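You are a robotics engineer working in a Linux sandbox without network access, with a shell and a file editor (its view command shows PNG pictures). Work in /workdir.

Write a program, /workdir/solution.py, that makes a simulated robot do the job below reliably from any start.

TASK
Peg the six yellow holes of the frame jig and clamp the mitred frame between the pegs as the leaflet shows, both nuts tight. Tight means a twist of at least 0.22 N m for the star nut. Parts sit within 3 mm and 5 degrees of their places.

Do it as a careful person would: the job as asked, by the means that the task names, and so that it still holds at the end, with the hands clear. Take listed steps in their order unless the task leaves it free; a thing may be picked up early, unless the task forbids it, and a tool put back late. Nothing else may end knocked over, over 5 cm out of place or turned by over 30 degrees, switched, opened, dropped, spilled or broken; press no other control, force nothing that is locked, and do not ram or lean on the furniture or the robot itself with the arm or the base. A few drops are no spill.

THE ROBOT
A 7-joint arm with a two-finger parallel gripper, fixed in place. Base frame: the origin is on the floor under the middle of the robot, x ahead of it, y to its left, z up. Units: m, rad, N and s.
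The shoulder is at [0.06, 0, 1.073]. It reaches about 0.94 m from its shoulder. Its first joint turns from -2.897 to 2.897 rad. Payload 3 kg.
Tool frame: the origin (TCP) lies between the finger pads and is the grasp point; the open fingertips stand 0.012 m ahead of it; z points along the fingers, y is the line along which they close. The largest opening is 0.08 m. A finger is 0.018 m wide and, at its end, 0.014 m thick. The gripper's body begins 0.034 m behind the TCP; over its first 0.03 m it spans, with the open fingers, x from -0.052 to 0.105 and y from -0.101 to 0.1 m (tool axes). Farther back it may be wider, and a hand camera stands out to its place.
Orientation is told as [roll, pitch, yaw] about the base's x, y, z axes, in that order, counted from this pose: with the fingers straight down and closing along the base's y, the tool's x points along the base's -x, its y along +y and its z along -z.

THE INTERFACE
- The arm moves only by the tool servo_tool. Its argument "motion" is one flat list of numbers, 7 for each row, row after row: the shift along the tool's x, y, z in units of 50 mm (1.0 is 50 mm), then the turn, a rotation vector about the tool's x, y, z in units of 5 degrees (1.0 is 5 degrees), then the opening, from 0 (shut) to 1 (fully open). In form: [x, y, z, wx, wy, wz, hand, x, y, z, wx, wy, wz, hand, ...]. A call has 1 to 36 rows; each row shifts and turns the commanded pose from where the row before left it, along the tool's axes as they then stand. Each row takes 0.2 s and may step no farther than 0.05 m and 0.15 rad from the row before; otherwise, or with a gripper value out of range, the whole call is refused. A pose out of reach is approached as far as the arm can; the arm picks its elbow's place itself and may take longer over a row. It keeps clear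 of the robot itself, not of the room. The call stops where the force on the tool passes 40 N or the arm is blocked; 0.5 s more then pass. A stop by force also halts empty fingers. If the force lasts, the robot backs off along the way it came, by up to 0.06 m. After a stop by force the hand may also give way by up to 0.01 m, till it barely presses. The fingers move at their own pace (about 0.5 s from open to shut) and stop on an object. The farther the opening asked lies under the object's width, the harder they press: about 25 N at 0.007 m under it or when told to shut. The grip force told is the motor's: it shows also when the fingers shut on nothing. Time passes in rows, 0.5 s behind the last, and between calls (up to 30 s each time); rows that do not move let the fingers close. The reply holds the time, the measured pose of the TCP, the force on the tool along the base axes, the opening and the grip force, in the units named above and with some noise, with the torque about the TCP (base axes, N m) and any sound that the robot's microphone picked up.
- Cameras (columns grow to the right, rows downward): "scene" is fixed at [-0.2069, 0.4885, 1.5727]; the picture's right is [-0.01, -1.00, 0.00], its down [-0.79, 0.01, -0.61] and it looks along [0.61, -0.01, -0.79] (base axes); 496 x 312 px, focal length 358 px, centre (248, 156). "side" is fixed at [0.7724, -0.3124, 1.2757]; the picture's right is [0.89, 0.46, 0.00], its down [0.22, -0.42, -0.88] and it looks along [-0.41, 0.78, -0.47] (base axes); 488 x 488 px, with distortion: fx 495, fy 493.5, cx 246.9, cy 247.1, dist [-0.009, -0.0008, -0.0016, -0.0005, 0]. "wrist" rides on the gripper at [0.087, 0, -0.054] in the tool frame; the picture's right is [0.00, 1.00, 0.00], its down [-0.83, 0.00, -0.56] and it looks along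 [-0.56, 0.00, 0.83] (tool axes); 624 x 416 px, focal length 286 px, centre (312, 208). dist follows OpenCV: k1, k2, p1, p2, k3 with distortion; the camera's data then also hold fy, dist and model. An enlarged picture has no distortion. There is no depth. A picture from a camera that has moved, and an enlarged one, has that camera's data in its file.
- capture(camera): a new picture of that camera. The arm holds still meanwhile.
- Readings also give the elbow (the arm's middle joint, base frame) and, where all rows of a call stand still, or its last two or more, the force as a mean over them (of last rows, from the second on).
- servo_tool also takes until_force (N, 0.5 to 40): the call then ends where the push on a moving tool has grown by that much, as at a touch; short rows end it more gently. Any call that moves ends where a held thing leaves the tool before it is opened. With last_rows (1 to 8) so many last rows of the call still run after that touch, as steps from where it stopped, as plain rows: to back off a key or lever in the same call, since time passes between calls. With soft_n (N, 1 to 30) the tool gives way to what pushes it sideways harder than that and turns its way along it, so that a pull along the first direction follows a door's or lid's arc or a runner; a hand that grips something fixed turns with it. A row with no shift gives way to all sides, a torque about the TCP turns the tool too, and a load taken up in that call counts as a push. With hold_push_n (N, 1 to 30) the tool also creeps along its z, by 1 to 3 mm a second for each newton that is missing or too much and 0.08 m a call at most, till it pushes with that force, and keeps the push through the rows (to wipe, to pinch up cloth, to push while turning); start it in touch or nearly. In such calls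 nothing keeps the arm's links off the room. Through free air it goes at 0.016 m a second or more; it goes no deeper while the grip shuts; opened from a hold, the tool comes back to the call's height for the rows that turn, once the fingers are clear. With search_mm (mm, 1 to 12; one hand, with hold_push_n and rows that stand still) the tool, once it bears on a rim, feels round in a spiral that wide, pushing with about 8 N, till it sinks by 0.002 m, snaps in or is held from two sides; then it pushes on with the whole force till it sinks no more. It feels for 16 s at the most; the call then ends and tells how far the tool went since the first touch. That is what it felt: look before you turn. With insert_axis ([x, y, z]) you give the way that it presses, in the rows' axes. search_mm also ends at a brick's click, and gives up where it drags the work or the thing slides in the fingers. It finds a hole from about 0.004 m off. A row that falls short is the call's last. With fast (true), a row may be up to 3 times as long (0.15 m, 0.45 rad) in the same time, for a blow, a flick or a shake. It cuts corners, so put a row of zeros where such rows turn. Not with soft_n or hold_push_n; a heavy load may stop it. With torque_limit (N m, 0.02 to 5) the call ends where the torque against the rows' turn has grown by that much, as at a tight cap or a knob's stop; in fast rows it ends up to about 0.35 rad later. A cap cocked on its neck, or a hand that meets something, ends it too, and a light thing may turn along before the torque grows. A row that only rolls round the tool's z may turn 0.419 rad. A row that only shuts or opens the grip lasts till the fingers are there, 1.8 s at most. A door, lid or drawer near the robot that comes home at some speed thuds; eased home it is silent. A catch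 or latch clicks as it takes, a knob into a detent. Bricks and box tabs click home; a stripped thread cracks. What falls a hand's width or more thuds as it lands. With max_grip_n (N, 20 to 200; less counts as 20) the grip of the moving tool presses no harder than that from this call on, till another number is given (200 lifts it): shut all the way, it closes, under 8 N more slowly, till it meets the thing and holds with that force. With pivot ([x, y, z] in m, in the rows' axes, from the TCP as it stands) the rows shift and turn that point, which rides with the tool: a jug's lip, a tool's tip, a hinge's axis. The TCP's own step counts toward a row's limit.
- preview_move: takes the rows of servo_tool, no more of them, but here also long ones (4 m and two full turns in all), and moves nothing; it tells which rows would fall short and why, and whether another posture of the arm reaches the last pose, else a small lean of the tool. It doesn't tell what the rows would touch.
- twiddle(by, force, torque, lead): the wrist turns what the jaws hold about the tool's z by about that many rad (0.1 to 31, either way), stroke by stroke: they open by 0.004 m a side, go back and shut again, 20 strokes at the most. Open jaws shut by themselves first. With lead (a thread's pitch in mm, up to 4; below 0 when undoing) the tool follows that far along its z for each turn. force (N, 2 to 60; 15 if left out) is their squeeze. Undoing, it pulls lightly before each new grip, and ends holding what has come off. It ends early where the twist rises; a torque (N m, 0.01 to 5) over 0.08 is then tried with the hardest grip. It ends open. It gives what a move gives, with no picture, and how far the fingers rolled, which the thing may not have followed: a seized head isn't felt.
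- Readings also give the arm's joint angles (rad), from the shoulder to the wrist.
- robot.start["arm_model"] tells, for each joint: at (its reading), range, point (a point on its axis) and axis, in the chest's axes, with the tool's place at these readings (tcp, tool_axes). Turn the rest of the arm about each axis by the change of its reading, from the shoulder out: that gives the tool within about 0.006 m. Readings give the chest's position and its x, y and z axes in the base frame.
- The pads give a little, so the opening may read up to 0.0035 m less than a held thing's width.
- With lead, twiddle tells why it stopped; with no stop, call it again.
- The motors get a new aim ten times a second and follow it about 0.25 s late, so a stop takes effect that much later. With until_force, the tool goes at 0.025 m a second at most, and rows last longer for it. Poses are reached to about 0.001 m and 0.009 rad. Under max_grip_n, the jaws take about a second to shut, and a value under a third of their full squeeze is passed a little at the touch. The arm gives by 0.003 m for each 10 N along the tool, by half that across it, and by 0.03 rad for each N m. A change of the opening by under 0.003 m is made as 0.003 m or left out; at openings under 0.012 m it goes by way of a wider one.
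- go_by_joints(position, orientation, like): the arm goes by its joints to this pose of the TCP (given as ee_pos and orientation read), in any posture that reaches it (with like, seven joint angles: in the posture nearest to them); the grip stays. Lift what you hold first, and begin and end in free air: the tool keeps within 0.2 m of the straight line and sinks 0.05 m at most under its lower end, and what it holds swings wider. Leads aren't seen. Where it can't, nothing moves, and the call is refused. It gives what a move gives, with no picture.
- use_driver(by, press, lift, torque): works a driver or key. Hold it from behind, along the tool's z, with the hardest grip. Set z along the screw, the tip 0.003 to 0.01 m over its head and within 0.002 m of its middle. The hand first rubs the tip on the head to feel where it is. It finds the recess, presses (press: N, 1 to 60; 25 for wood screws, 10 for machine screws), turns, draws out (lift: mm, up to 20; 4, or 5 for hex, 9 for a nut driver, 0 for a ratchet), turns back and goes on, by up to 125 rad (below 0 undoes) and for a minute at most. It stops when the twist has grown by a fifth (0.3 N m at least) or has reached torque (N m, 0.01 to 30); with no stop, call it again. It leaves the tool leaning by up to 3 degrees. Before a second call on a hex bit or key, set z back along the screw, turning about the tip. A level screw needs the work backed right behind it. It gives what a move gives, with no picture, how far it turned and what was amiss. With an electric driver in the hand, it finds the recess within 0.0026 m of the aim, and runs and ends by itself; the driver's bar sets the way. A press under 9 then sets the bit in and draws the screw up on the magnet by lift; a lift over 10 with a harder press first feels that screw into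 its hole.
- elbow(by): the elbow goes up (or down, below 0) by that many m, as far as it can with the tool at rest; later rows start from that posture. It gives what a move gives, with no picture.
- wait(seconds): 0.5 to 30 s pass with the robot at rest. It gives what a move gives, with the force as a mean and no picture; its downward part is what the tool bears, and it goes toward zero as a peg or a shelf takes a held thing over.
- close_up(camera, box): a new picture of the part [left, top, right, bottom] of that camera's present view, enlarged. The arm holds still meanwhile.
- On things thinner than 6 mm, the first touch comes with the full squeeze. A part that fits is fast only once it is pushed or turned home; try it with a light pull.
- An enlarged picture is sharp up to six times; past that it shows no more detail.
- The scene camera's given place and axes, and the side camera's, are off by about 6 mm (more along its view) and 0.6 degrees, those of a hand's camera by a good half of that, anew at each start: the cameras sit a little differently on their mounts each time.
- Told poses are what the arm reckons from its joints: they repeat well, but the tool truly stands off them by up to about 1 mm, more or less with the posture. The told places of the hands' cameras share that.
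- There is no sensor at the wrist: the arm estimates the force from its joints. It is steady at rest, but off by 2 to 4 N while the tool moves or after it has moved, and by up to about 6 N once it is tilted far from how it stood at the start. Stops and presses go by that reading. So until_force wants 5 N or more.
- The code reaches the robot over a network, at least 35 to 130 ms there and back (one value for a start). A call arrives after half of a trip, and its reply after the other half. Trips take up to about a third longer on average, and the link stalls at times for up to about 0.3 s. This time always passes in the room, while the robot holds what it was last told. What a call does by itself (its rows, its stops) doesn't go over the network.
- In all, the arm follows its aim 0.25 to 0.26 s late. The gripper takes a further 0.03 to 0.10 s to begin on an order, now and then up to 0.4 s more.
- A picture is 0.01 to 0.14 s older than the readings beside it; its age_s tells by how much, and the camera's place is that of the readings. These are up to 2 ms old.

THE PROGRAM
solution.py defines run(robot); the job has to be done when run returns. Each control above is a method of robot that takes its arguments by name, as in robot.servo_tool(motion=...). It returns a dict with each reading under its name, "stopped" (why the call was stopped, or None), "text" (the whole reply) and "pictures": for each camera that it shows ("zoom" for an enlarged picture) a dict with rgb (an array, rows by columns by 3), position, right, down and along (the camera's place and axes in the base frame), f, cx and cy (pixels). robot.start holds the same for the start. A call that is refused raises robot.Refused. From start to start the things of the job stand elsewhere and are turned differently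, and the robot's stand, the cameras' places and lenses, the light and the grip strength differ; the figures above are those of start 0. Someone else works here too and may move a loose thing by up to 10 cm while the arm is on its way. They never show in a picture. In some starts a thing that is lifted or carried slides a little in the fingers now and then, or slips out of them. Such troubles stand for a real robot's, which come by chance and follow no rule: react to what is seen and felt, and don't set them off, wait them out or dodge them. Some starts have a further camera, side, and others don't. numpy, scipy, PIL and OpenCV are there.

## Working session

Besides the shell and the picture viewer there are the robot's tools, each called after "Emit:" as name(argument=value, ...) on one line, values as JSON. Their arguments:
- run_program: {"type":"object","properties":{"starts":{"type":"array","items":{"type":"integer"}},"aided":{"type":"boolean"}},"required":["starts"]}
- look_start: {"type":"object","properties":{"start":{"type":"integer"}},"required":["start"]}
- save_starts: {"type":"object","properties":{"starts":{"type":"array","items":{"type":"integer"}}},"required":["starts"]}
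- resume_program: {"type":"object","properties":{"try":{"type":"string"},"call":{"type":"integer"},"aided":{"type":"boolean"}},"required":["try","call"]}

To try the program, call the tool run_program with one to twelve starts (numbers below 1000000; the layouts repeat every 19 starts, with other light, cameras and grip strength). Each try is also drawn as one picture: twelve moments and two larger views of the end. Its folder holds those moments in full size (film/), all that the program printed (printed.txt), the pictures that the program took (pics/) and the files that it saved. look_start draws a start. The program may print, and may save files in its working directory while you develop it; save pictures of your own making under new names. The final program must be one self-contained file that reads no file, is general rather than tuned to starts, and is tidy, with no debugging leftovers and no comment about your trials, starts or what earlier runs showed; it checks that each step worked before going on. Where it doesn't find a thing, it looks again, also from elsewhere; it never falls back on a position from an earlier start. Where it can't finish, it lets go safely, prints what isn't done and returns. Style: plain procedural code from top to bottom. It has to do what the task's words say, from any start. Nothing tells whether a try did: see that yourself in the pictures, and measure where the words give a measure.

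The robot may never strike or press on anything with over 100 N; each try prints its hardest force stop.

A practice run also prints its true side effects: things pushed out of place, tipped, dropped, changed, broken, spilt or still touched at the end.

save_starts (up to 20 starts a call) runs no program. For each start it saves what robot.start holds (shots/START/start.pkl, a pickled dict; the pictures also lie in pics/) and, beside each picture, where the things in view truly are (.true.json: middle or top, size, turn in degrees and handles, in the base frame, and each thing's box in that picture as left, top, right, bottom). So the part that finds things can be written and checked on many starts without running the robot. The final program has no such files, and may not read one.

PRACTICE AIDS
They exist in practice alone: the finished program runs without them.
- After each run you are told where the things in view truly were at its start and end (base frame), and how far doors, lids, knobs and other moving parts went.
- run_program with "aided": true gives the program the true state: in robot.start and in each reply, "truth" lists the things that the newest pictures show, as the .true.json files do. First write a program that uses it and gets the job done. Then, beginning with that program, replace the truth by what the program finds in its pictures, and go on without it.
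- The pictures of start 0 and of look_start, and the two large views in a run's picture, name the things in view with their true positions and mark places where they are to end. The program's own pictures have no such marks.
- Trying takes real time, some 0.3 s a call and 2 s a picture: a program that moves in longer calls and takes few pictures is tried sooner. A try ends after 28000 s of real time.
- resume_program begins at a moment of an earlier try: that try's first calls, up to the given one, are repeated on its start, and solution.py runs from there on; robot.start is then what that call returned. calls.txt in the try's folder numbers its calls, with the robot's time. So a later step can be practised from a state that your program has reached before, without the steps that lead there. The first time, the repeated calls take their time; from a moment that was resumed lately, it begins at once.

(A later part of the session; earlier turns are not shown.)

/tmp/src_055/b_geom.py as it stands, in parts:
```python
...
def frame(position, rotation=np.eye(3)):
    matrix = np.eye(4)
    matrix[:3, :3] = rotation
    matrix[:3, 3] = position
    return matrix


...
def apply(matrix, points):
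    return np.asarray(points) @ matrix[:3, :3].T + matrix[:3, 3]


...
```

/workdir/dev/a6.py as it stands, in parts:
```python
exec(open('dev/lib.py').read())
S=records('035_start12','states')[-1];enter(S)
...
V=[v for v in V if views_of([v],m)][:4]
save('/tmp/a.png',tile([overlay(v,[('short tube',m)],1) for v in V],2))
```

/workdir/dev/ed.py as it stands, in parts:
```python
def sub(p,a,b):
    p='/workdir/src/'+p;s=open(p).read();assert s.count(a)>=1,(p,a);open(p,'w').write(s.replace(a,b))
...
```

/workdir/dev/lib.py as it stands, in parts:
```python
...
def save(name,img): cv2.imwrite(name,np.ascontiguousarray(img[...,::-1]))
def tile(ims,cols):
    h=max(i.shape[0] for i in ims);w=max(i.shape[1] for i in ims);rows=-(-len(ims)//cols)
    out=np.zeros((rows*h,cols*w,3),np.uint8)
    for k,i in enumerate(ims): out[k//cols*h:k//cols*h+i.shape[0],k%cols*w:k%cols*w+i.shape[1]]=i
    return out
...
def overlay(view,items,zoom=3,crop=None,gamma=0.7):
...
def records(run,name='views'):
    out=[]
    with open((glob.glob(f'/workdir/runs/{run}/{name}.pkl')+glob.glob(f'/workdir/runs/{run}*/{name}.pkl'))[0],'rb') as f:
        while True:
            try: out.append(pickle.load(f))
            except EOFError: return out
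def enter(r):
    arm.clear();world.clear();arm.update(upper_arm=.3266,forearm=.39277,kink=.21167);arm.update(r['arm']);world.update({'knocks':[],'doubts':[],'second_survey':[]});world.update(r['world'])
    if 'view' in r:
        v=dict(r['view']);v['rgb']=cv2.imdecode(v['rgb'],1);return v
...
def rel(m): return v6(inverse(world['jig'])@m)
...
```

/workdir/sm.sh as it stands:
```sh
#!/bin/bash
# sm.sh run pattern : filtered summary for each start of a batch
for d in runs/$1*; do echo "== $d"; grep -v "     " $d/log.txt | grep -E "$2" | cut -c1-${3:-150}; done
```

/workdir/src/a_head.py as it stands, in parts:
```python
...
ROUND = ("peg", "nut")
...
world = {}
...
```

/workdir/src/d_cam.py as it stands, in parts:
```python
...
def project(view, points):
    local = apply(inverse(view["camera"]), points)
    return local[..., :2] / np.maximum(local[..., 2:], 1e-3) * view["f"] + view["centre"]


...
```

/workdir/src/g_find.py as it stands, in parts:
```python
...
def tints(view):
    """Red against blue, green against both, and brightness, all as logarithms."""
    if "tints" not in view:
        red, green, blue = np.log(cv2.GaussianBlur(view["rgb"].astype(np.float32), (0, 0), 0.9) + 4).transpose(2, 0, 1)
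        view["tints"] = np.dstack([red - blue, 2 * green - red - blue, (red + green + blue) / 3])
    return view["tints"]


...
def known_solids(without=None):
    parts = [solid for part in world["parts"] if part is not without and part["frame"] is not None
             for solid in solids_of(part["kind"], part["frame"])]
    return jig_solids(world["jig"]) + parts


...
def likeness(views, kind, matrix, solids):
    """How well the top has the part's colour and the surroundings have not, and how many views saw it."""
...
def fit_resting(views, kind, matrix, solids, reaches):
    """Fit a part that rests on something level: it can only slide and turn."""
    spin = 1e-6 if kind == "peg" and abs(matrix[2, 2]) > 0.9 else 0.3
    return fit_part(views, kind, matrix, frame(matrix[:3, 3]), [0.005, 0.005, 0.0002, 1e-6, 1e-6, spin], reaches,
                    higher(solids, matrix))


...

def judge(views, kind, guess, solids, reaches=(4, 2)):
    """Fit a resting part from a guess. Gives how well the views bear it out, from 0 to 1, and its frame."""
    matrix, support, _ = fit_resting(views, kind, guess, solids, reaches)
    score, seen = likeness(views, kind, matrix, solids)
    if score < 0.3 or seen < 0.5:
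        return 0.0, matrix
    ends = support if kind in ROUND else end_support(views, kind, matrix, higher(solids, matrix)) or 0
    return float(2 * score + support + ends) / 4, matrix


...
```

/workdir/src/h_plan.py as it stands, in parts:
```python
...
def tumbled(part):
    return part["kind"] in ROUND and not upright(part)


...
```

Emit:
run_program(starts=[74,75,76,77,78,79,80,81,82,83,84])

```text
start 74: the program ran to its end; ended at 1406 s after 619 calls; force stops 0; side effects: none; picture: runs/057_start74/film.png
truly, at the start (base frame, m): locating peg middle [0.262, 0.453, 0.772], turned -45.0 degrees; locating peg middle [0.296, 0.486, 0.772], turned -45.0 degrees; locating peg middle [0.33, 0.52, 0.772], turned -45.0 degrees; locating peg middle [0.363, 0.554, 0.772], turned -45.0 degrees; locating peg middle [0.397, 0.588, 0.772], turned -45.0 degrees; locating peg middle [0.431, 0.622, 0.772], turned -45.0 degrees; long mitred tube middle [0.703, 0.432, 0.75], turned 92.0 degrees; long mitred tube middle [0.346, 0.644, 0.75], turned -122.0 degrees; short mitred tube middle [0.6, 0.582, 0.75], turned 124.0 degrees; short mitred tube middle [0.175, 0.536, 0.75], turned 46.0 degrees; clamp bridge middle [0.323, 0.372, 0.748], turned 98.0 degrees; clamp bridge middle [0.576, 0.203, 0.748], turned -164.0 degrees; star nut middle [0.632, 0.26, 0.751], turned 174.0 degrees; star nut middle [0.723, 0.295, 0.751], turned -62.0 degrees
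truly, at the end (base frame, m): locating peg middle [0.481, 0.325, 0.788], turned -44.0 degrees; locating peg middle [0.445, 0.502, 0.788], turned -45.0 degrees; locating peg middle [0.41, 0.396, 0.788], turned -45.0 degrees; locating peg middle [0.516, 0.502, 0.788], turned -45.0 degrees; locating peg middle [0.587, 0.431, 0.788], turned 34.0 degrees; locating peg middle [0.552, 0.325, 0.788], turned -44.0 degrees; long mitred tube middle [0.537, 0.45, 0.79], turned 136.0 degrees; long mitred tube middle [0.461, 0.376, 0.79], turned -45.0 degrees; short mitred tube middle [0.444, 0.468, 0.79], turned -135.0 degrees; short mitred tube middle [0.553, 0.359, 0.79], turned 45.0 degrees; clamp bridge middle [0.47, 0.442, 0.808], turned 135.0 degrees; clamp bridge middle [0.527, 0.385, 0.808], turned 135.0 degrees; star nut middle [0.527, 0.385, 0.827], turned 150.0 degrees; star nut middle [0.47, 0.442, 0.827], turned -88.0 degrees; leaflet middle [0.682, 0.727, 0.873], turned -48.0 degrees
truly, parts that move: left fixture clamp lever turns from 0 (shut) to 98 (open) degrees: 98 at the start, 98 to 98 on the way, 98 at the end; left fixture clamp plunger slides from -1 (shut) to 14 (open) mm: 12.1 at the start, 12.1 to 12.1 on the way, 12.1 at the end
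Trying again: the peg slipped out of the fingers.
Trying again: the peg is not where it was.
Trying again: the peg is not where it was.
Trying again: the peg is not where it was.
Trying again: the long tube slipped out of the fingers.
Trying again: the short tube slipped out of the fingers.
The frame is clamped in the jig and both nuts are tight.

start 75: the program ran to its end; ended at 1064 s after 435 calls; force stops 0; side effects: none; picture: runs/057_start75/film.png
truly, at the start (base frame, m): locating peg middle [0.505, 0.235, 0.772], turned -90.0 degrees; locating peg middle [0.553, 0.235, 0.772], turned -90.0 degrees; locating peg middle [0.601, 0.235, 0.772], turned -90.0 degrees; locating peg middle [0.649, 0.235, 0.772], turned -90.0 degrees; locating peg middle [0.697, 0.235, 0.772], turned -90.0 degrees; locating peg middle [0.745, 0.235, 0.772], turned -90.0 degrees; long mitred tube middle [0.73, 0.281, 0.75], turned 1.0 degrees; long mitred tube middle [0.731, 0.339, 0.75], turned -11.0 degrees; short mitred tube middle [0.445, 0.301, 0.75], turned 96.0 degrees; short mitred tube middle [0.564, 0.309, 0.75], turned 1.0 degrees; clamp bridge middle [0.513, 0.061, 0.748], turned -21.0 degrees; clamp bridge middle [0.577, -0.212, 0.748], turned -55.0 degrees; star nut middle [0.692, -0.174, 0.751], turned 73.0 degrees; star nut middle [0.71, -0.26, 0.751], turned 8.0 degrees; grill rod middle [0.55, 0.425, 0.76], turned 0.0 degrees; grill rod middle [0.55, 0.465, 0.76], turned 0.0 degrees
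truly, at the end (base frame, m): locating peg middle [0.57, -0.01, 0.788], turned -101.0 degrees; locating peg middle [0.62, -0.06, 0.788], turned -89.0 degrees; locating peg middle [0.57, 0.09, 0.788], turned -90.0 degrees; locating peg middle [0.72, 0.09, 0.788], turned -89.0 degrees; locating peg middle [0.72, -0.01, 0.788], turned -124.0 degrees; locating peg middle [0.67, 0.14, 0.788], turned -89.0 degrees; long mitred tube middle [0.698, 0.04, 0.79], turned 90.0 degrees; long mitred tube middle [0.592, 0.04, 0.79], turned -90.0 degrees; short mitred tube middle [0.644, 0.118, 0.79], turned 179.0 degrees; short mitred tube middle [0.645, -0.037, 0.79], turned 0.0 degrees; clamp bridge middle [0.645, 0.08, 0.808], turned -90.0 degrees; clamp bridge middle [0.645, 0.0, 0.808], turned -90.0 degrees; star nut middle [0.645, 0.08, 0.827], turned 47.0 degrees; star nut middle [0.645, 0.0, 0.827], turned -17.0 degrees; leaflet middle [0.947, 0.121, 0.873], turned -94.0 degrees
truly, parts that move: left fixture clamp lever turns from 0 (shut) to 98 (open) degrees: 98 at the start, 98 to 98 on the way, 98 at the end; left fixture clamp plunger slides from -1 (shut) to 14 (open) mm: 12.1 at the start, 12.1 to 12.1 on the way, 12.1 at the end
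Trying again: the peg slipped out of the fingers.
Trying again: the peg would not go into its place.
The frame is clamped in the jig and both nuts are tight.

start 76: the program ran to its end; ended at 1033 s after 435 calls; force stops 0; side effects: none; picture: runs/057_start76/film.png
truly, at the start (base frame, m): locating peg middle [0.226, 0.488, 0.772], turned -45.0 degrees; locating peg middle [0.26, 0.522, 0.772], turned -45.0 degrees; locating peg middle [0.294, 0.556, 0.772], turned -45.0 degrees; locating peg middle [0.328, 0.59, 0.772], turned -45.0 degrees; locating peg middle [0.362, 0.624, 0.772], turned -45.0 degrees; locating peg middle [0.396, 0.658, 0.772], turned -45.0 degrees; long mitred tube middle [0.461, 0.684, 0.75], turned 133.0 degrees; long mitred tube middle [0.321, 0.763, 0.75], turned 36.0 degrees; short mitred tube middle [0.259, 0.613, 0.75], turned 46.0 degrees; short mitred tube middle [0.165, 0.628, 0.75], turned 51.0 degrees; clamp bridge middle [0.504, 0.245, 0.748], turned -119.0 degrees; clamp bridge middle [0.577, 0.161, 0.748], turned -21.0 degrees; star nut middle [0.633, 0.364, 0.751], turned -34.0 degrees; star nut middle [0.695, 0.306, 0.751], turned -74.0 degrees; grill rod middle [0.124, 0.654, 0.76], turned 45.0 degrees; grill rod middle [0.095, 0.682, 0.76], turned 45.0 degrees
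truly, at the end (base frame, m): locating peg middle [0.481, 0.538, 0.788], turned -49.0 degrees; locating peg middle [0.41, 0.537, 0.788], turned -46.0 degrees; locating peg middle [0.517, 0.361, 0.788], turned -124.0 degrees; locating peg middle [0.375, 0.431, 0.788], turned -45.0 degrees; locating peg middle [0.445, 0.361, 0.788], turned -45.0 degrees; locating peg middle [0.552, 0.467, 0.788], turned -44.0 degrees; long mitred tube middle [0.5, 0.486, 0.79], turned 135.0 degrees; long mitred tube middle [0.426, 0.412, 0.79], turned -45.0 degrees; short mitred tube middle [0.517, 0.395, 0.79], turned 45.0 degrees; short mitred tube middle [0.408, 0.504, 0.79], turned -136.0 degrees; clamp bridge middle [0.434, 0.477, 0.808], turned -45.0 degrees; clamp bridge middle [0.491, 0.42, 0.808], turned -45.0 degrees; star nut middle [0.491, 0.421, 0.827], turned -91.0 degrees; star nut middle [0.435, 0.477, 0.827], turned -91.0 degrees; leaflet middle [0.672, 0.722, 0.873], turned -49.0 degrees; pointed upright middle [0.659, 0.15, 0.752], turned -45.0 degrees
truly, parts that move: left fixture clamp lever turns from 0 (shut) to 98 (open) degrees: 98 at the start, 98 to 98 on the way, 98 at the end; left fixture clamp plunger slides from -1 (shut) to 14 (open) mm: 12.1 at the start, 12.1 to 12.1 on the way, 12.1 at the end
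Trying again: the peg slipped out of the fingers.
Trying again: the peg slipped out of the fingers.
Trying again: the short tube slipped out of the fingers.
The frame is clamped in the jig and both nuts are tight.

start 77: the program ran to its end; ended at 1118 s after 449 calls; force stops 0; side effects: none; picture: runs/057_start77/film.png
truly, at the start (base frame, m): locating peg middle [0.262, 0.382, 0.772], turned -45.0 degrees; locating peg middle [0.296, 0.416, 0.772], turned -45.0 degrees; locating peg middle [0.33, 0.45, 0.772], turned -45.0 degrees; locating peg middle [0.363, 0.484, 0.772], turned -45.0 degrees; locating peg middle [0.397, 0.518, 0.772], turned -45.0 degrees; locating peg middle [0.431, 0.552, 0.772], turned -45.0 degrees; long mitred tube middle [0.363, 0.566, 0.75], turned 46.0 degrees; long mitred tube middle [0.307, 0.606, 0.75], turned -151.0 degrees; short mitred tube middle [0.231, 0.445, 0.75], turned 52.0 degrees; short mitred tube middle [0.168, 0.475, 0.75], turned -127.0 degrees; clamp bridge middle [0.628, 0.485, 0.748], turned -170.0 degrees; clamp bridge middle [0.452, 0.155, 0.748], turned 30.0 degrees; star nut middle [0.564, 0.177, 0.751], turned -161.0 degrees; star nut middle [0.747, 0.25, 0.751], turned -10.0 degrees; grill rod middle [0.103, 0.605, 0.76], turned 45.0 degrees; grill rod middle [0.131, 0.576, 0.76], turned 45.0 degrees
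truly, at the end (base frame, m): locating peg middle [0.587, 0.361, 0.788], turned -40.0 degrees; locating peg middle [0.41, 0.325, 0.788], turned -44.0 degrees; locating peg middle [0.481, 0.254, 0.788], turned -43.0 degrees; locating peg middle [0.516, 0.431, 0.788], turned -45.0 degrees; locating peg middle [0.552, 0.255, 0.788], turned -48.0 degrees; locating peg middle [0.445, 0.431, 0.788], turned -45.0 degrees; long mitred tube middle [0.535, 0.381, 0.79], turned 135.0 degrees; long mitred tube middle [0.461, 0.306, 0.79], turned -45.0 degrees; short mitred tube middle [0.444, 0.397, 0.79], turned 45.0 degrees; short mitred tube middle [0.553, 0.289, 0.79], turned 45.0 degrees; clamp bridge middle [0.527, 0.315, 0.808], turned 135.0 degrees; clamp bridge middle [0.469, 0.371, 0.808], turned 135.0 degrees; star nut middle [0.527, 0.315, 0.827], turned 150.0 degrees; star nut middle [0.47, 0.371, 0.827], turned -26.0 degrees; leaflet middle [0.752, 0.584, 0.873], turned -44.0 degrees; pointed upright middle [0.695, 0.044, 0.752], turned -45.0 degrees
truly, parts that move: left fixture clamp lever turns from 0 (shut) to 98 (open) degrees: 98 at the start, 98 to 98 on the way, 98 at the end; left fixture clamp plunger slides from -1 (shut) to 14 (open) mm: 12.1 at the start, 12.1 to 12.1 on the way, 12.1 at the end
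Trying again: the peg slipped out of the fingers.
Trying again: the peg slipped out of the fingers.
Trying again: the peg slipped out of the fingers.
Trying again: the peg slipped out of the fingers.
Trying again: the short tube slipped out of the fingers.
Trying again: the nut is not where it was.
The frame is clamped in the jig and both nuts are tight.

start 78: the program ran to its end; ended at 1470 s after 626 calls; force stops 0; side effects: none; picture: runs/057_start78/film.png
truly, at the start (base frame, m): locating peg middle [0.262, 0.523, 0.772], turned -45.0 degrees; locating peg middle [0.296, 0.557, 0.772], turned -45.0 degrees; locating peg middle [0.33, 0.591, 0.772], turned -45.0 degrees; locating peg middle [0.363, 0.625, 0.772], turned -45.0 degrees; locating peg middle [0.397, 0.659, 0.772], turned -45.0 degrees; locating peg middle [0.431, 0.693, 0.772], turned -45.0 degrees; long mitred tube middle [0.355, 0.688, 0.75], turned 46.0 degrees; long mitred tube middle [0.298, 0.714, 0.75], turned 30.0 degrees; short mitred tube middle [0.372, 0.358, 0.75], turned 160.0 degrees; short mitred tube middle [0.202, 0.612, 0.75], turned 107.0 degrees; clamp bridge middle [0.69, 0.478, 0.748], turned -42.0 degrees; clamp bridge middle [0.648, 0.566, 0.748], turned 35.0 degrees; star nut middle [0.596, 0.331, 0.751], turned -62.0 degrees; star nut middle [0.664, 0.252, 0.751], turned -58.0 degrees; grill rod middle [0.159, 0.689, 0.76], turned 45.0 degrees; grill rod middle [0.131, 0.718, 0.76], turned 45.0 degrees
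truly, at the end (base frame, m): locating peg middle [0.445, 0.573, 0.788], turned -45.0 degrees; locating peg middle [0.551, 0.396, 0.788], turned 146.0 degrees; locating peg middle [0.516, 0.573, 0.788], turned -45.0 degrees; locating peg middle [0.41, 0.467, 0.788], turned -45.0 degrees; locating peg middle [0.481, 0.396, 0.788], turned 79.0 degrees; locating peg middle [0.587, 0.502, 0.788], turned -45.0 degrees; long mitred tube middle [0.535, 0.522, 0.79], turned 135.0 degrees; long mitred tube middle [0.461, 0.447, 0.79], turned -45.0 degrees; short mitred tube middle [0.444, 0.539, 0.79], turned -135.0 degrees; short mitred tube middle [0.553, 0.43, 0.79], turned 45.0 degrees; clamp bridge middle [0.47, 0.512, 0.808], turned -45.0 degrees; clamp bridge middle [0.526, 0.456, 0.808], turned 135.0 degrees; star nut middle [0.47, 0.513, 0.827], turned -84.0 degrees; star nut middle [0.527, 0.456, 0.827], turned -83.0 degrees; leaflet middle [0.714, 0.746, 0.873], turned -52.0 degrees; pointed upright middle [0.695, 0.186, 0.752], turned -45.0 degrees
truly, parts that move: left fixture clamp lever turns from 0 (shut) to 98 (open) degrees: 98 at the start, 98 to 98 on the way, 98 at the end; left fixture clamp plunger slides from -1 (shut) to 14 (open) mm: 12.1 at the start, 12.1 to 12.1 on the way, 12.1 at the end
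Trying again: the peg slipped out of the fingers.
Trying again: the peg is not where it was.
Trying again: the peg is not where it was.
Trying again: the peg is not where it was.
Trying again: the peg slipped out of the fingers.
The frame is clamped in the jig and both nuts are tight.

start 79: the program ran to its end; ended at 1121 s after 469 calls; force stops 0; side effects: none; picture: runs/057_start79/film.png
truly, at the start (base frame, m): locating peg middle [0.262, 0.453, 0.772], turned -45.0 degrees; locating peg middle [0.296, 0.486, 0.772], turned -45.0 degrees; locating peg middle [0.33, 0.52, 0.772], turned -45.0 degrees; locating peg middle [0.363, 0.554, 0.772], turned -45.0 degrees; locating peg middle [0.397, 0.588, 0.772], turned -45.0 degrees; locating peg middle [0.431, 0.622, 0.772], turned -45.0 degrees; long mitred tube middle [0.371, 0.645, 0.75], turned 48.0 degrees; long mitred tube middle [0.241, 0.657, 0.75], turned -134.0 degrees; short mitred tube middle [0.337, 0.355, 0.75], turned -22.0 degrees; short mitred tube middle [0.228, 0.536, 0.75], turned 14.0 degrees; clamp bridge middle [0.685, 0.485, 0.748], turned -135.0 degrees; clamp bridge middle [0.487, 0.224, 0.748], turned 45.0 degrees; star nut middle [0.636, 0.28, 0.751], turned -34.0 degrees; star nut middle [0.749, 0.383, 0.751], turned 46.0 degrees; grill rod middle [0.159, 0.619, 0.76], turned 45.0 degrees
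truly, at the end (base frame, m): locating peg middle [0.516, 0.502, 0.788], turned -45.0 degrees; locating peg middle [0.445, 0.502, 0.788], turned -46.0 degrees; locating peg middle [0.587, 0.432, 0.788], turned -44.0 degrees; locating peg middle [0.481, 0.325, 0.788], turned -45.0 degrees; locating peg middle [0.41, 0.396, 0.788], turned -45.0 degrees; locating peg middle [0.552, 0.325, 0.788], turned -45.0 degrees; long mitred tube middle [0.535, 0.451, 0.79], turned 135.0 degrees; long mitred tube middle [0.461, 0.376, 0.79], turned -45.0 degrees; short mitred tube middle [0.443, 0.469, 0.79], turned -135.0 degrees; short mitred tube middle [0.554, 0.359, 0.79], turned 45.0 degrees; clamp bridge middle [0.527, 0.385, 0.808], turned -45.0 degrees; clamp bridge middle [0.47, 0.441, 0.808], turned 136.0 degrees; star nut middle [0.527, 0.385, 0.827], turned -92.0 degrees; star nut middle [0.47, 0.442, 0.827], turned 150.0 degrees; leaflet middle [0.771, 0.631, 0.873], turned -51.0 degrees; pointed upright middle [0.695, 0.115, 0.752], turned -45.0 degrees
truly, parts that move: left fixture clamp lever turns from 0 (shut) to 98 (open) degrees: 98 at the start, 98 to 98 on the way, 98 at the end; left fixture clamp plunger slides from -1 (shut) to 14 (open) mm: 12.1 at the start, 12.1 to 12.1 on the way, 12.1 at the end
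Trying again: the peg slipped out of the fingers.
Trying again: the long tube slipped out of the fingers.
Trying again: the nut slipped out of the fingers.
Trying again: the nut slipped out of the fingers.
Trying again: the nut slipped out of the fingers.
The frame is clamped in the jig and both nuts are tight.

start 80: the program ran to its end; ended at 1150 s after 516 calls; force stops 0; side effects: none; picture: runs/057_start80/film.png
truly, at the start (base frame, m): locating peg middle [0.226, 0.417, 0.772], turned -45.0 degrees; locating peg middle [0.26, 0.451, 0.772], turned -45.0 degrees; locating peg middle [0.294, 0.485, 0.772], turned -45.0 degrees; locating peg middle [0.328, 0.519, 0.772], turned -45.0 degrees; locating peg middle [0.362, 0.553, 0.772], turned -45.0 degrees; locating peg middle [0.396, 0.587, 0.772], turned -45.0 degrees; long mitred tube middle [0.563, 0.541, 0.75], turned 135.0 degrees; long mitred tube middle [0.269, 0.618, 0.75], turned -122.0 degrees; short mitred tube middle [0.297, 0.321, 0.75], turned -81.0 degrees; short mitred tube middle [0.185, 0.517, 0.75], turned 140.0 degrees; clamp bridge middle [0.584, 0.147, 0.748], turned 14.0 degrees; clamp bridge middle [0.496, 0.188, 0.748], turned -44.0 degrees; star nut middle [0.636, 0.406, 0.751], turned 47.0 degrees; star nut middle [0.648, 0.281, 0.751], turned -17.0 degrees; grill rod middle [0.124, 0.583, 0.76], turned 45.0 degrees; grill rod middle [0.095, 0.612, 0.76], turned 45.0 degrees
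truly, at the end (base frame, m): locating peg middle [0.481, 0.467, 0.788], turned -45.0 degrees; locating peg middle [0.375, 0.36, 0.788], turned -45.0 degrees; locating peg middle [0.445, 0.29, 0.788], turned -45.0 degrees; locating peg middle [0.41, 0.467, 0.788], turned -46.0 degrees; locating peg middle [0.552, 0.396, 0.788], turned -45.0 degrees; locating peg middle [0.516, 0.29, 0.788], turned -45.0 degrees; long mitred tube middle [0.5, 0.416, 0.79], turned 135.0 degrees; long mitred tube middle [0.426, 0.341, 0.79], turned -45.0 degrees; short mitred tube middle [0.518, 0.324, 0.79], turned 44.0 degrees; short mitred tube middle [0.408, 0.433, 0.79], turned -135.0 degrees; clamp bridge middle [0.434, 0.406, 0.808], turned 135.0 degrees; clamp bridge middle [0.491, 0.35, 0.808], turned -45.0 degrees; star nut middle [0.491, 0.35, 0.827], turned 87.0 degrees; star nut middle [0.435, 0.407, 0.827], turned -99.0 degrees; leaflet middle [0.738, 0.575, 0.873], turned -48.0 degrees; pointed upright middle [0.659, 0.08, 0.752], turned -45.0 degrees
truly, parts that move: left fixture clamp lever turns from 0 (shut) to 98 (open) degrees: 98 at the start, 98 to 98 on the way, 98 at the end; left fixture clamp plunger slides from -1 (shut) to 14 (open) mm: 12.1 at the start, 12.1 to 12.1 on the way, 12.1 at the end
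Trying again: the short tube slipped out of the fingers.
Trying again: the bridge slipped out of the fingers.
Trying again: the nut slipped out of the fingers.
Trying again: the nut is not where it was.
The frame is clamped in the jig and both nuts are tight.

start 81: the program ran to its end; ended at 781 s after 278 calls; force stops 0; side effects: none; picture: runs/057_start81/film.png
truly, at the start (base frame, m): locating peg middle [0.297, 0.488, 0.772], turned -45.0 degrees; locating peg middle [0.331, 0.522, 0.772], turned -45.0 degrees; locating peg middle [0.365, 0.556, 0.772], turned -45.0 degrees; locating peg middle [0.399, 0.59, 0.772], turned -45.0 degrees; locating peg middle [0.433, 0.624, 0.772], turned -45.0 degrees; locating peg middle [0.467, 0.658, 0.772], turned -45.0 degrees; long mitred tube middle [0.46, 0.742, 0.75], turned 45.0 degrees; long mitred tube middle [0.392, 0.749, 0.75], turned 56.0 degrees; short mitred tube middle [0.263, 0.53, 0.75], turned 49.0 degrees; short mitred tube middle [0.226, 0.582, 0.75], turned 34.0 degrees; clamp bridge middle [0.504, 0.253, 0.748], turned 50.0 degrees; clamp bridge middle [0.79, 0.399, 0.748], turned -52.0 degrees; star nut middle [0.672, 0.318, 0.751], turned -42.0 degrees; star nut middle [0.764, 0.264, 0.751], turned 29.0 degrees; left fixture clamp lever middle [0.818, 0.024, 0.892], turned to 98.0 degrees (shut 0.0, open 98.0); pointed upright middle [0.73, 0.15, 0.752], turned -45.0 degrees
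truly, at the end (base frame, m): locating peg middle [0.481, 0.537, 0.788], turned -44.0 degrees; locating peg middle [0.622, 0.467, 0.788], turned -45.0 degrees; locating peg middle [0.516, 0.36, 0.788], turned -42.0 degrees; locating peg middle [0.445, 0.431, 0.788], turned -45.0 degrees; locating peg middle [0.552, 0.538, 0.788], turned -45.0 degrees; locating peg middle [0.587, 0.361, 0.788], turned -45.0 degrees; long mitred tube middle [0.497, 0.412, 0.79], turned -45.0 degrees; long mitred tube middle [0.571, 0.487, 0.79], turned 135.0 degrees; short mitred tube middle [0.479, 0.504, 0.79], turned -135.0 degrees; short mitred tube middle [0.589, 0.395, 0.79], turned 45.0 degrees; clamp bridge middle [0.505, 0.478, 0.808], turned 135.0 degrees; clamp bridge middle [0.562, 0.42, 0.808], turned -45.0 degrees; star nut middle [0.562, 0.421, 0.827], turned -86.0 degrees; star nut middle [0.506, 0.477, 0.827], turned 26.0 degrees; leaflet middle [0.813, 0.638, 0.873], turned -45.0 degrees; pointed upright middle [0.73, 0.15, 0.752], turned -45.0 degrees
truly, parts that move: left fixture clamp lever turns from 0 (shut) to 98 (open) degrees: 98 at the start, 98 to 98 on the way, 98 at the end; left fixture clamp plunger slides from -1 (shut) to 14 (open) mm: 12.1 at the start, 12.1 to 12.1 on the way, 12.1 at the end
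Trying again: the bridge slipped out of the fingers.
The frame is clamped in the jig and both nuts are tight.

start 82: the program ran to its end; ended at 825 s after 331 calls; force stops 0; side effects: none; picture: runs/057_start82/film.png
truly, at the start (base frame, m): locating peg middle [0.191, 0.453, 0.772], turned -45.0 degrees; locating peg middle [0.225, 0.486, 0.772], turned -45.0 degrees; locating peg middle [0.259, 0.52, 0.772], turned -45.0 degrees; locating peg middle [0.293, 0.554, 0.772], turned -45.0 degrees; locating peg middle [0.327, 0.588, 0.772], turned -45.0 degrees; locating peg middle [0.361, 0.622, 0.772], turned -45.0 degrees; long mitred tube middle [0.304, 0.651, 0.75], turned 43.0 degrees; long mitred tube middle [0.277, 0.708, 0.75], turned 42.0 degrees; short mitred tube middle [0.28, 0.333, 0.75], turned -39.0 degrees; short mitred tube middle [0.127, 0.562, 0.75], turned 59.0 degrees; clamp bridge middle [0.734, 0.281, 0.748], turned -123.0 degrees; clamp bridge middle [0.382, 0.242, 0.748], turned 79.0 degrees; star nut middle [0.586, 0.286, 0.751], turned -36.0 degrees; star nut middle [0.632, 0.213, 0.751], turned -32.0 degrees; grill rod middle [0.088, 0.619, 0.76], turned 45.0 degrees; grill rod middle [0.06, 0.647, 0.76], turned 45.0 degrees
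truly, at the end (base frame, m): locating peg middle [0.375, 0.502, 0.788], turned -45.0 degrees; locating peg middle [0.481, 0.325, 0.788], turned -44.0 degrees; locating peg middle [0.41, 0.325, 0.788], turned -45.0 degrees; locating peg middle [0.445, 0.502, 0.788], turned -45.0 degrees; locating peg middle [0.339, 0.396, 0.788], turned -46.0 degrees; locating peg middle [0.516, 0.431, 0.788], turned -45.0 degrees; long mitred tube middle [0.391, 0.376, 0.79], turned -45.0 degrees; long mitred tube middle [0.465, 0.451, 0.79], turned 135.0 degrees; short mitred tube middle [0.374, 0.468, 0.79], turned -134.0 degrees; short mitred tube middle [0.482, 0.359, 0.79], turned 45.0 degrees; clamp bridge middle [0.399, 0.442, 0.808], turned 135.0 degrees; clamp bridge middle [0.455, 0.385, 0.808], turned 135.0 degrees; star nut middle [0.4, 0.442, 0.827], turned -27.0 degrees; star nut middle [0.456, 0.385, 0.827], turned -91.0 degrees; leaflet middle [0.67, 0.553, 0.873], turned -46.0 degrees; pointed upright middle [0.624, 0.115, 0.752], turned -45.0 degrees
truly, parts that move: left fixture clamp lever turns from 0 (shut) to 98 (open) degrees: 98 at the start, 98 to 98 on the way, 98 at the end; left fixture clamp plunger slides from -1 (shut) to 14 (open) mm: 12.1 at the start, 12.1 to 12.1 on the way, 12.1 at the end
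Trying again: the bridge slipped out of the fingers.
The frame is clamped in the jig and both nuts are tight.

start 83: the program ran to its end; ended at 910 s after 366 calls; force stops 0; side effects: none; picture: runs/057_start83/film.png
truly, at the start (base frame, m): locating peg middle [0.226, 0.417, 0.772], turned -45.0 degrees; locating peg middle [0.26, 0.451, 0.772], turned -45.0 degrees; locating peg middle [0.294, 0.485, 0.772], turned -45.0 degrees; locating peg middle [0.328, 0.519, 0.772], turned -45.0 degrees; locating peg middle [0.362, 0.553, 0.772], turned -45.0 degrees; locating peg middle [0.396, 0.587, 0.772], turned -45.0 degrees; long mitred tube middle [0.415, 0.695, 0.75], turned 121.0 degrees; long mitred tube middle [0.54, 0.529, 0.75], turned -81.0 degrees; short mitred tube middle [0.189, 0.474, 0.75], turned 54.0 degrees; short mitred tube middle [0.295, 0.305, 0.75], turned -51.0 degrees; clamp bridge middle [0.557, 0.17, 0.748], turned 12.0 degrees; clamp bridge middle [0.407, 0.203, 0.748], turned -8.0 degrees; star nut middle [0.682, 0.312, 0.751], turned -73.0 degrees; star nut middle [0.734, 0.254, 0.751], turned -59.0 degrees; pointed upright middle [0.659, 0.08, 0.752], turned -45.0 degrees; pointed upright middle [0.702, 0.037, 0.752], turned -45.0 degrees
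truly, at the end (base frame, m): locating peg middle [0.516, 0.29, 0.788], turned -44.0 degrees; locating peg middle [0.445, 0.29, 0.788], turned -44.0 degrees; locating peg middle [0.481, 0.467, 0.788], turned -45.0 degrees; locating peg middle [0.375, 0.361, 0.788], turned -45.0 degrees; locating peg middle [0.41, 0.467, 0.788], turned -45.0 degrees; locating peg middle [0.552, 0.396, 0.788], turned -45.0 degrees; long mitred tube middle [0.501, 0.415, 0.79], turned 135.0 degrees; long mitred tube middle [0.426, 0.341, 0.79], turned -45.0 degrees; short mitred tube middle [0.518, 0.323, 0.79], turned 45.0 degrees; short mitred tube middle [0.409, 0.432, 0.79], turned 45.0 degrees; clamp bridge middle [0.434, 0.407, 0.808], turned -45.0 degrees; clamp bridge middle [0.491, 0.35, 0.808], turned -45.0 degrees; star nut middle [0.491, 0.35, 0.827], turned -93.0 degrees; star nut middle [0.435, 0.407, 0.827], turned -86.0 degrees; leaflet middle [0.728, 0.618, 0.873], turned -43.0 degrees; pointed upright middle [0.659, 0.08, 0.752], turned -45.0 degrees
truly, parts that move: left fixture clamp lever turns from 0 (shut) to 98 (open) degrees: 98 at the start, 98 to 98 on the way, 98 at the end; left fixture clamp plunger slides from -1 (shut) to 14 (open) mm: 12.1 at the start, 12.1 to 12.1 on the way, 12.1 at the end
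Trying again: the short tube slipped out of the fingers.
Trying again: the short tube slipped out of the fingers.
The frame is clamped in the jig and both nuts are tight.

start 84: the program ran to its end; ended at 1162 s after 468 calls; force stops 0; side effects: none; picture: runs/057_start84/film.png
truly, at the start (base frame, m): locating peg middle [0.226, 0.417, 0.772], turned -45.0 degrees; locating peg middle [0.26, 0.451, 0.772], turned -45.0 degrees; locating peg middle [0.294, 0.485, 0.772], turned -45.0 degrees; locating peg middle [0.328, 0.519, 0.772], turned -45.0 degrees; locating peg middle [0.362, 0.553, 0.772], turned -45.0 degrees; locating peg middle [0.396, 0.587, 0.772], turned -45.0 degrees; long mitred tube middle [0.317, 0.603, 0.75], turned 49.0 degrees; long mitred tube middle [0.282, 0.655, 0.75], turned 32.0 degrees; short mitred tube middle [0.172, 0.477, 0.75], turned 51.0 degrees; short mitred tube middle [0.157, 0.542, 0.75], turned -135.0 degrees; clamp bridge middle [0.584, 0.086, 0.748], turned -60.0 degrees; clamp bridge middle [0.548, 0.189, 0.748], turned 5.0 degrees; star nut middle [0.639, 0.267, 0.751], turned -23.0 degrees; star nut middle [0.73, 0.227, 0.751], turned -46.0 degrees; grill rod middle [0.095, 0.612, 0.76], turned 45.0 degrees; grill rod middle [0.067, 0.64, 0.76], turned 45.0 degrees
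truly, at the end (base frame, m): locating peg middle [0.516, 0.29, 0.788], turned -45.0 degrees; locating peg middle [0.481, 0.467, 0.788], turned -45.0 degrees; locating peg middle [0.375, 0.36, 0.788], turned -45.0 degrees; locating peg middle [0.552, 0.396, 0.788], turned 124.0 degrees; locating peg middle [0.445, 0.29, 0.788], turned -45.0 degrees; locating peg middle [0.41, 0.467, 0.788], turned -46.0 degrees; long mitred tube middle [0.5, 0.416, 0.79], turned 135.0 degrees; long mitred tube middle [0.426, 0.341, 0.79], turned -45.0 degrees; short mitred tube middle [0.517, 0.324, 0.79], turned 45.0 degrees; short mitred tube middle [0.408, 0.433, 0.79], turned -135.0 degrees; clamp bridge middle [0.435, 0.406, 0.808], turned -45.0 degrees; clamp bridge middle [0.491, 0.35, 0.808], turned -45.0 degrees; star nut middle [0.435, 0.407, 0.827], turned -88.0 degrees; star nut middle [0.491, 0.35, 0.827], turned -99.0 degrees; leaflet middle [0.606, 0.641, 0.873], turned -51.0 degrees
truly, parts that move: left fixture clamp lever turns from 0 (shut) to 98 (open) degrees: 98 at the start, 98 to 98 on the way, 98 at the end; left fixture clamp plunger slides from -1 (shut) to 14 (open) mm: 12.1 at the start, 12.1 to 12.1 on the way, 12.1 at the end
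Trying again: the peg slipped out of the fingers.
Trying again: the peg is not where it was.
The frame is clamped in the jig and both nuts are tight.
```

```bash
cd /workdir; rm -rf /tmp/src_057; cp -r src /tmp/src_057; ls runs/057_start74; ./sm.sh 057_start74 "TROUBLE|FALLEN|PLACE|SPOT|PUT|FOUND|DROPPED|CONFIRM peg . False" 120 | head -32
```

```text
calls.txt
film
film.png
first.pkl
log.txt
pics
printed.txt
solution.py
states.pkl
views.pkl
== runs/057_start74
[67 t87] TROUBLE the peg slipped out of the fingers
[74 t96] FOUND long tube (-281.5 52.2 -29.9 0 0 -85.4) 1.0 
[94 t125] PLACE [-236.   -8.  -10.]
[104 t150] FOUND peg (-245.3 -22.3 -27.5 -47.4 80.7 47.4) -0.0 
[104 t150] SPOT (100 -150 -27.5 0 90 0) 0.3s
[106 t157] CONFIRM peg 1 False (0 0 0 0 0 0) 0.0 [-0.  1.]
[112 t166] CONFIRM peg 3 False (0 0 0 0 0 0) 0.0 [0. 3.]
[112 t166] TROUBLE the peg is not where it was
[138 t201] FOUND peg (-285.1 -95.6 -27.6 -50.5 79.4 50.5) -0.0 
[138 t201] SPOT (100 -150 -27.5 0 90 0) 0.2s
[140 t208] CONFIRM peg 1 False (0 0 0 0 0 0) 0.66 [0.97 1.  ]
[146 t217] CONFIRM peg 3 False (0 0 0 0 0 0) 0.67 [0.88 3.  ]
[146 t217] TROUBLE the peg is not where it was
[173 t255] PLACE [-272.  -76.  -10.]
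[183 t281] FALLEN peg 5 0.57 (-282.8 -95.1 -29.9 -56.6 72.4 60) 0.06  6s
[183 t281] PLACE [-114.   34.  -10.]
[193 t310] FALLEN peg 5 0.19 (-111.9 25.1 9.7 0.9 68.9 -0.5) 0.36  6s
[193 t310] FOUND peg (-278.4 -95 -27.5 -67.8 70.2 67.8) 0.0 
[193 t310] SPOT (100 -150 -27.5 0 90 0) 0.2s
[195 t327] CONFIRM peg 1 False (0 0 0 0 0 0) 0.53 [0.76 1.  ]
[201 t336] CONFIRM peg 3 False (0 0 0 0 0 0) 0.55 [0.54 3.  ]
[201 t336] TROUBLE the peg is not where it was
[229 t376] PLACE [-272.  -76.  -10.]
[239 t401] FALLEN peg 5 0.56 (-293.8 -93 -29.9 67.4 55.9 -81) 0.2  5s
[239 t401] PLACE [-114.   34.  -10.]
[249 t430] FALLEN peg 5 0.19 (-112 25 9.7 0.8 68.9 -0.5) 0.36  6s
[249 t430] PLACE [-62.  86. -10.]
[259 t461] FALLEN peg 5 0.24 (-25.6 186.6 -14 0.6 86.7 -0.6) 0.06  5s
[259 t461] PLACE [-36. -66. -10.]
[269 t492] FALLEN peg 5 0.35 (-77 -127.7 -20.5 94.3 49.7 -93.4) -0.01  6s
[269 t492] SPOT (100 -150 -26.2 0.8 78.6 0.9) 0.3s
```

```bash
cd /workdir; cat > /tmp/t19.py <<'E'
exec(open('dev/lib.py').read())
run=sys.argv[1];ns=eval(sys.argv[2]);P=np.array(eval(sys.argv[3]))/1000;h=int(sys.argv[4]) if len(sys.argv)>4 else 80
ims=[]
for r in [r for r in records(run) if r['n'] in ns]:
    v=enter(r);u=project(v,apply(world['jig'],P))
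    im=overlay(v,[(p['kind'],p['frame']) for p in world['parts'] if p['frame'] is not None and p['seat'] is None and p['kind'] in ROUND and np.linalg.norm(rel(p['frame'])[:3]/1000-P)<0.1],2,(*u,h))
    im=cv2.resize(im,(240,240),interpolation=cv2.INTER_AREA);cv2.putText(im,f"{r['n']} t{r['arm'].get('t','')}",(3,14),0,.5,(255,255,0));ims.append(im)
save('/tmp/a.png',tile(ims,4))
E
python /tmp/t19.py 057_start74 "(72,100,106,112,140,146,195,239)" "[-270,-60,-27]" 110;  ./sm.sh 057_start78 "TROUBLE|FALLEN|FOUND|DROPPED|CONFIRM peg . False" 120 | head -22
```

```text
== runs/057_start78
[41 t60] TROUBLE the peg slipped out of the fingers
[78 t122] FALLEN peg 5 0.69 (-137.3 -67.2 -28.8 69 73.2 -65.1) -0.06  6s
[78 t122] FOUND peg (-136.6 -67.3 -27.4 64.9 72 -64.9) -0.0 
[80 t139] CONFIRM peg 1 False (0 0 0 0 0 0) 0.0 [0.87 0.03]
[86 t148] CONFIRM peg 3 False (0 0 0 0 0 0) 0.63 [0.65 3.  ]
[86 t148] TROUBLE the peg is not where it was
[122 t208] FALLEN peg 5 0.63 (-137.1 -67 -29.2 69.9 73.9 -64.7) -0.07  6s
[132 t244] FALLEN peg 5 0.37 (77.9 158.4 -19.9 9.5 78.9 -13.1) 0.19  6s
[143 t276] FALLEN peg 5 0.46 (-147.5 -67.9 -25.8 65.1 76.7 -62.1) -0.07  6s
[143 t276] FOUND peg (-140.4 -68.2 -27.5 71.7 67.7 -71.7) -0.0 
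[145 t291] CONFIRM peg 1 False (0 0 0 0 0 0) 0.0 [0.91 0.14]
[151 t300] CONFIRM peg 3 False (0 0 0 0 0 0) 0.65 [0.73 3.  ]
[151 t300] TROUBLE the peg is not where it was
[190 t366] FALLEN peg 5 0.54 (-137 -67 -29.3 69.1 73.4 -65) -0.06  6s
[200 t402] FALLEN peg 5 0.32 (77.3 157.9 -18.5 10.3 77.6 -13.9) 0.21  6s
[210 t433] FALLEN peg 5 0.61 (-137.6 -67.5 -29.2 65.6 70.3 -68.6) 0.02  6s
[220 t464] FALLEN peg 5 0.41 (-140.4 -71.9 -33.4 52.9 61.3 -66.7) 0.25  5s
[271 t565] FOUND peg (121.2 -150.4 -27.5 -1.6 90 1.6) 0.0 
[273 t570] CONFIRM peg 1 False (0 0 0 0 0 0) 0.68 [0.79 1.  ]
[279 t579] CONFIRM peg 3 False (0 0 0 0 0 0) 0.9 [0.96 3.  ]
[279 t579] TROUBLE the peg is not where it was
```

View /tmp/a.png

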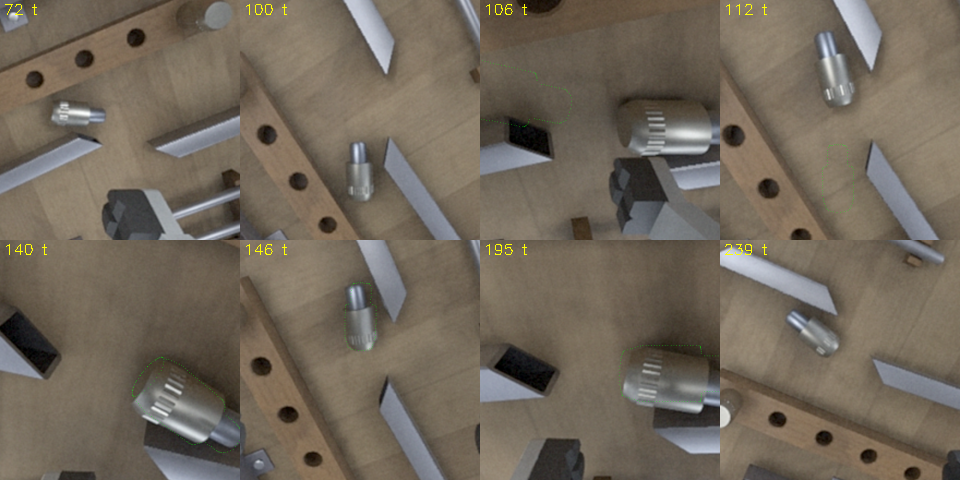

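```bash
cd /workdir; cat > /tmp/t20.py <<'E'
exec(open('dev/lib.py').read())
ims=[]
for run,ns in eval(sys.argv[1]):
  SS=records(run,'states')[0]
  RR=[r for r in records(run) if r['n'] in ns];views=[enter(r) for r in RR];world.update({k:SS['world'][k] for k in ('bench','clutter','leaflets')})
  part=[p for p in world['parts'] if p['kind']=='peg' and p['frame'] is not None and tumbled(p)][0]
  merit,m=judge(views,'peg',part['frame'],known_solids(part),(8,4,2));print(run,merit,rel(m),rel(part['frame']),likeness(views,'peg',m,known_solids(part)),fit_resting(views,'peg',m,known_solids(part),(2,))[1:])
  for v in views:
    u=project(v,m[:3,3]);im=overlay(v,[('peg',m)],4,(*u,40));ims.append(im)
save('/tmp/a.png',tile(ims,3))
E
python /tmp/t20.py "[('057_start74',(142,144,146)),('057_start78',(82,84,86))]"
```

```text
057_start74 0.6690927037820155 [-285.7  -94.8  -27.6  -50.7   79.3   50.7] [-285.1  -95.6  -27.6  -50.5   79.4   50.5] (0.8827256866355365, 3) (np.float64(0.46292851401373675), np.float64(203.0))
057_start78 0.6299969384851694 [-136.4  -67.2  -27.3   63.8   72.6  -63.8] [-136.6  -67.3  -27.4   64.9   72.   -64.9] (0.6478683303650258, 3) (np.float64(0.6116659955315882), np.float64(139.0))
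```

View /tmp/a.png

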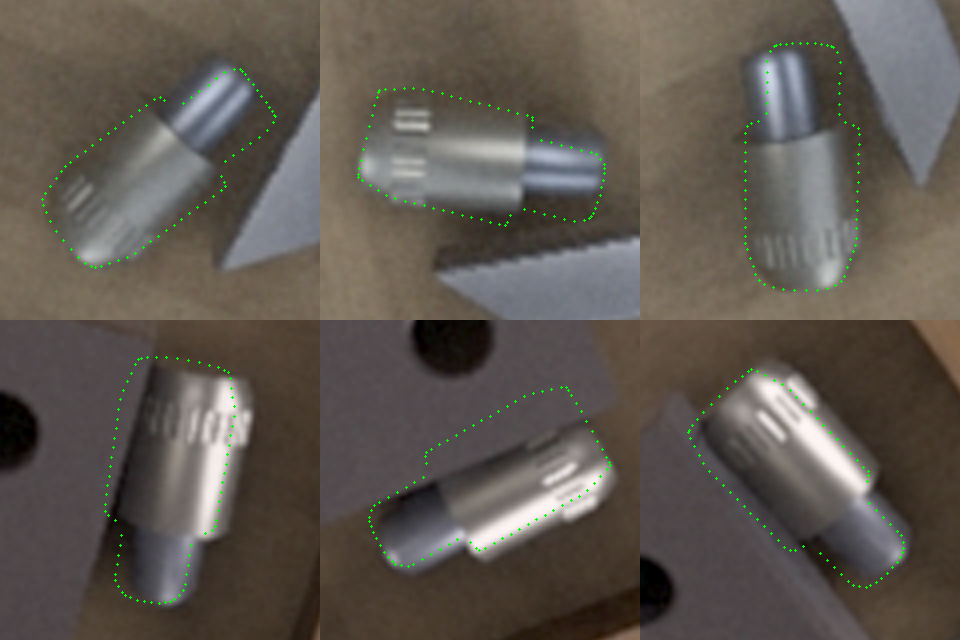

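```bash
cd /workdir; cat > /tmp/e8.py <<'E'
exec(open('dev/ed.py').read())
sub('g_find.py','''def judge(views, kind, guess, solids, reaches=(4, 2)):
    """Fit a resting part from a guess. Gives how well the views bear it out, from 0 to 1, and its frame."""
    matrix, support, _ = fit_resting(views, kind, guess, solids, reaches)
''','''def silhouettes(view):
    """The view with only the edges of grey things against the wood, without the highlights on a lying peg."""
    grey = np.clip(world["wood"][0] - tints(view)[..., 0], 0, 0.45)
    return dict(view, edges=np.dstack([0.5 + grey, 0 * grey, 0 * grey]))


def judge(views, kind, guess, solids, reaches=(4, 2)):
    """Fit a resting part from a guess. Gives how well the views bear it out, from 0 to 1, and its frame."""
    if kind == "peg" and abs(guess[2, 2]) < 0.5:
        views, reaches = [silhouettes(view) for view in views], (reaches[0] + 2, *reaches)
    matrix, support, _ = fit_resting(views, kind, guess, solids, reaches)
''')
E
python /tmp/e8.py; python /tmp/t20.py "[('057_start74',(142,144,146)),('057_start78',(82,84,86)),('057_start74',(140,)),('057_start74',(195,)),('057_start78',(273,))]"
```

```text
057_start74 0.7787817663301894 [-284.1  -95.3  -27.5  -57.7   75.9   57.7] [-285.1  -95.6  -27.6  -50.5   79.4   50.5] (0.9785225237433849, 3) (np.float64(0.48946162376190183), np.float64(226.0))
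057_start78 0.9254067828045471 [-140.3  -67.1  -27.4   65.6   71.6  -65.6] [-136.6  -67.3  -27.4   64.9   72.   -64.9] (1.0, 3) (np.float64(0.35601225540434056), np.float64(152.0))
057_start74 0.652759979336442 [-288.3  -98.7  -27.6  -57.8   75.9   57.8] [-285.1  -95.6  -27.6  -50.5   79.4   50.5] (1.0, np.float64(0.707469900188425)) (np.float64(0.5001294067313459), np.float64(81.0))
057_start74 0.6641712999075986 [-284.5  -95.6  -27.4  -59.6   75.    59.6] [-278.4  -95.   -27.5  -67.8   70.2   67.8] (0.9961912631988525, np.float64(0.8588818720142325)) (np.float64(0.7530752518999108), np.float64(89.0))
057_start78 0.6430207644461563 [ 125.8 -150.4  -27.5   -3.    90.     3. ] [ 121.2 -150.4  -27.5   -1.6   90.     1.6] (0.9277780652046204, 1) (np.float64(0.7870407546269557), np.float64(124.0))
```

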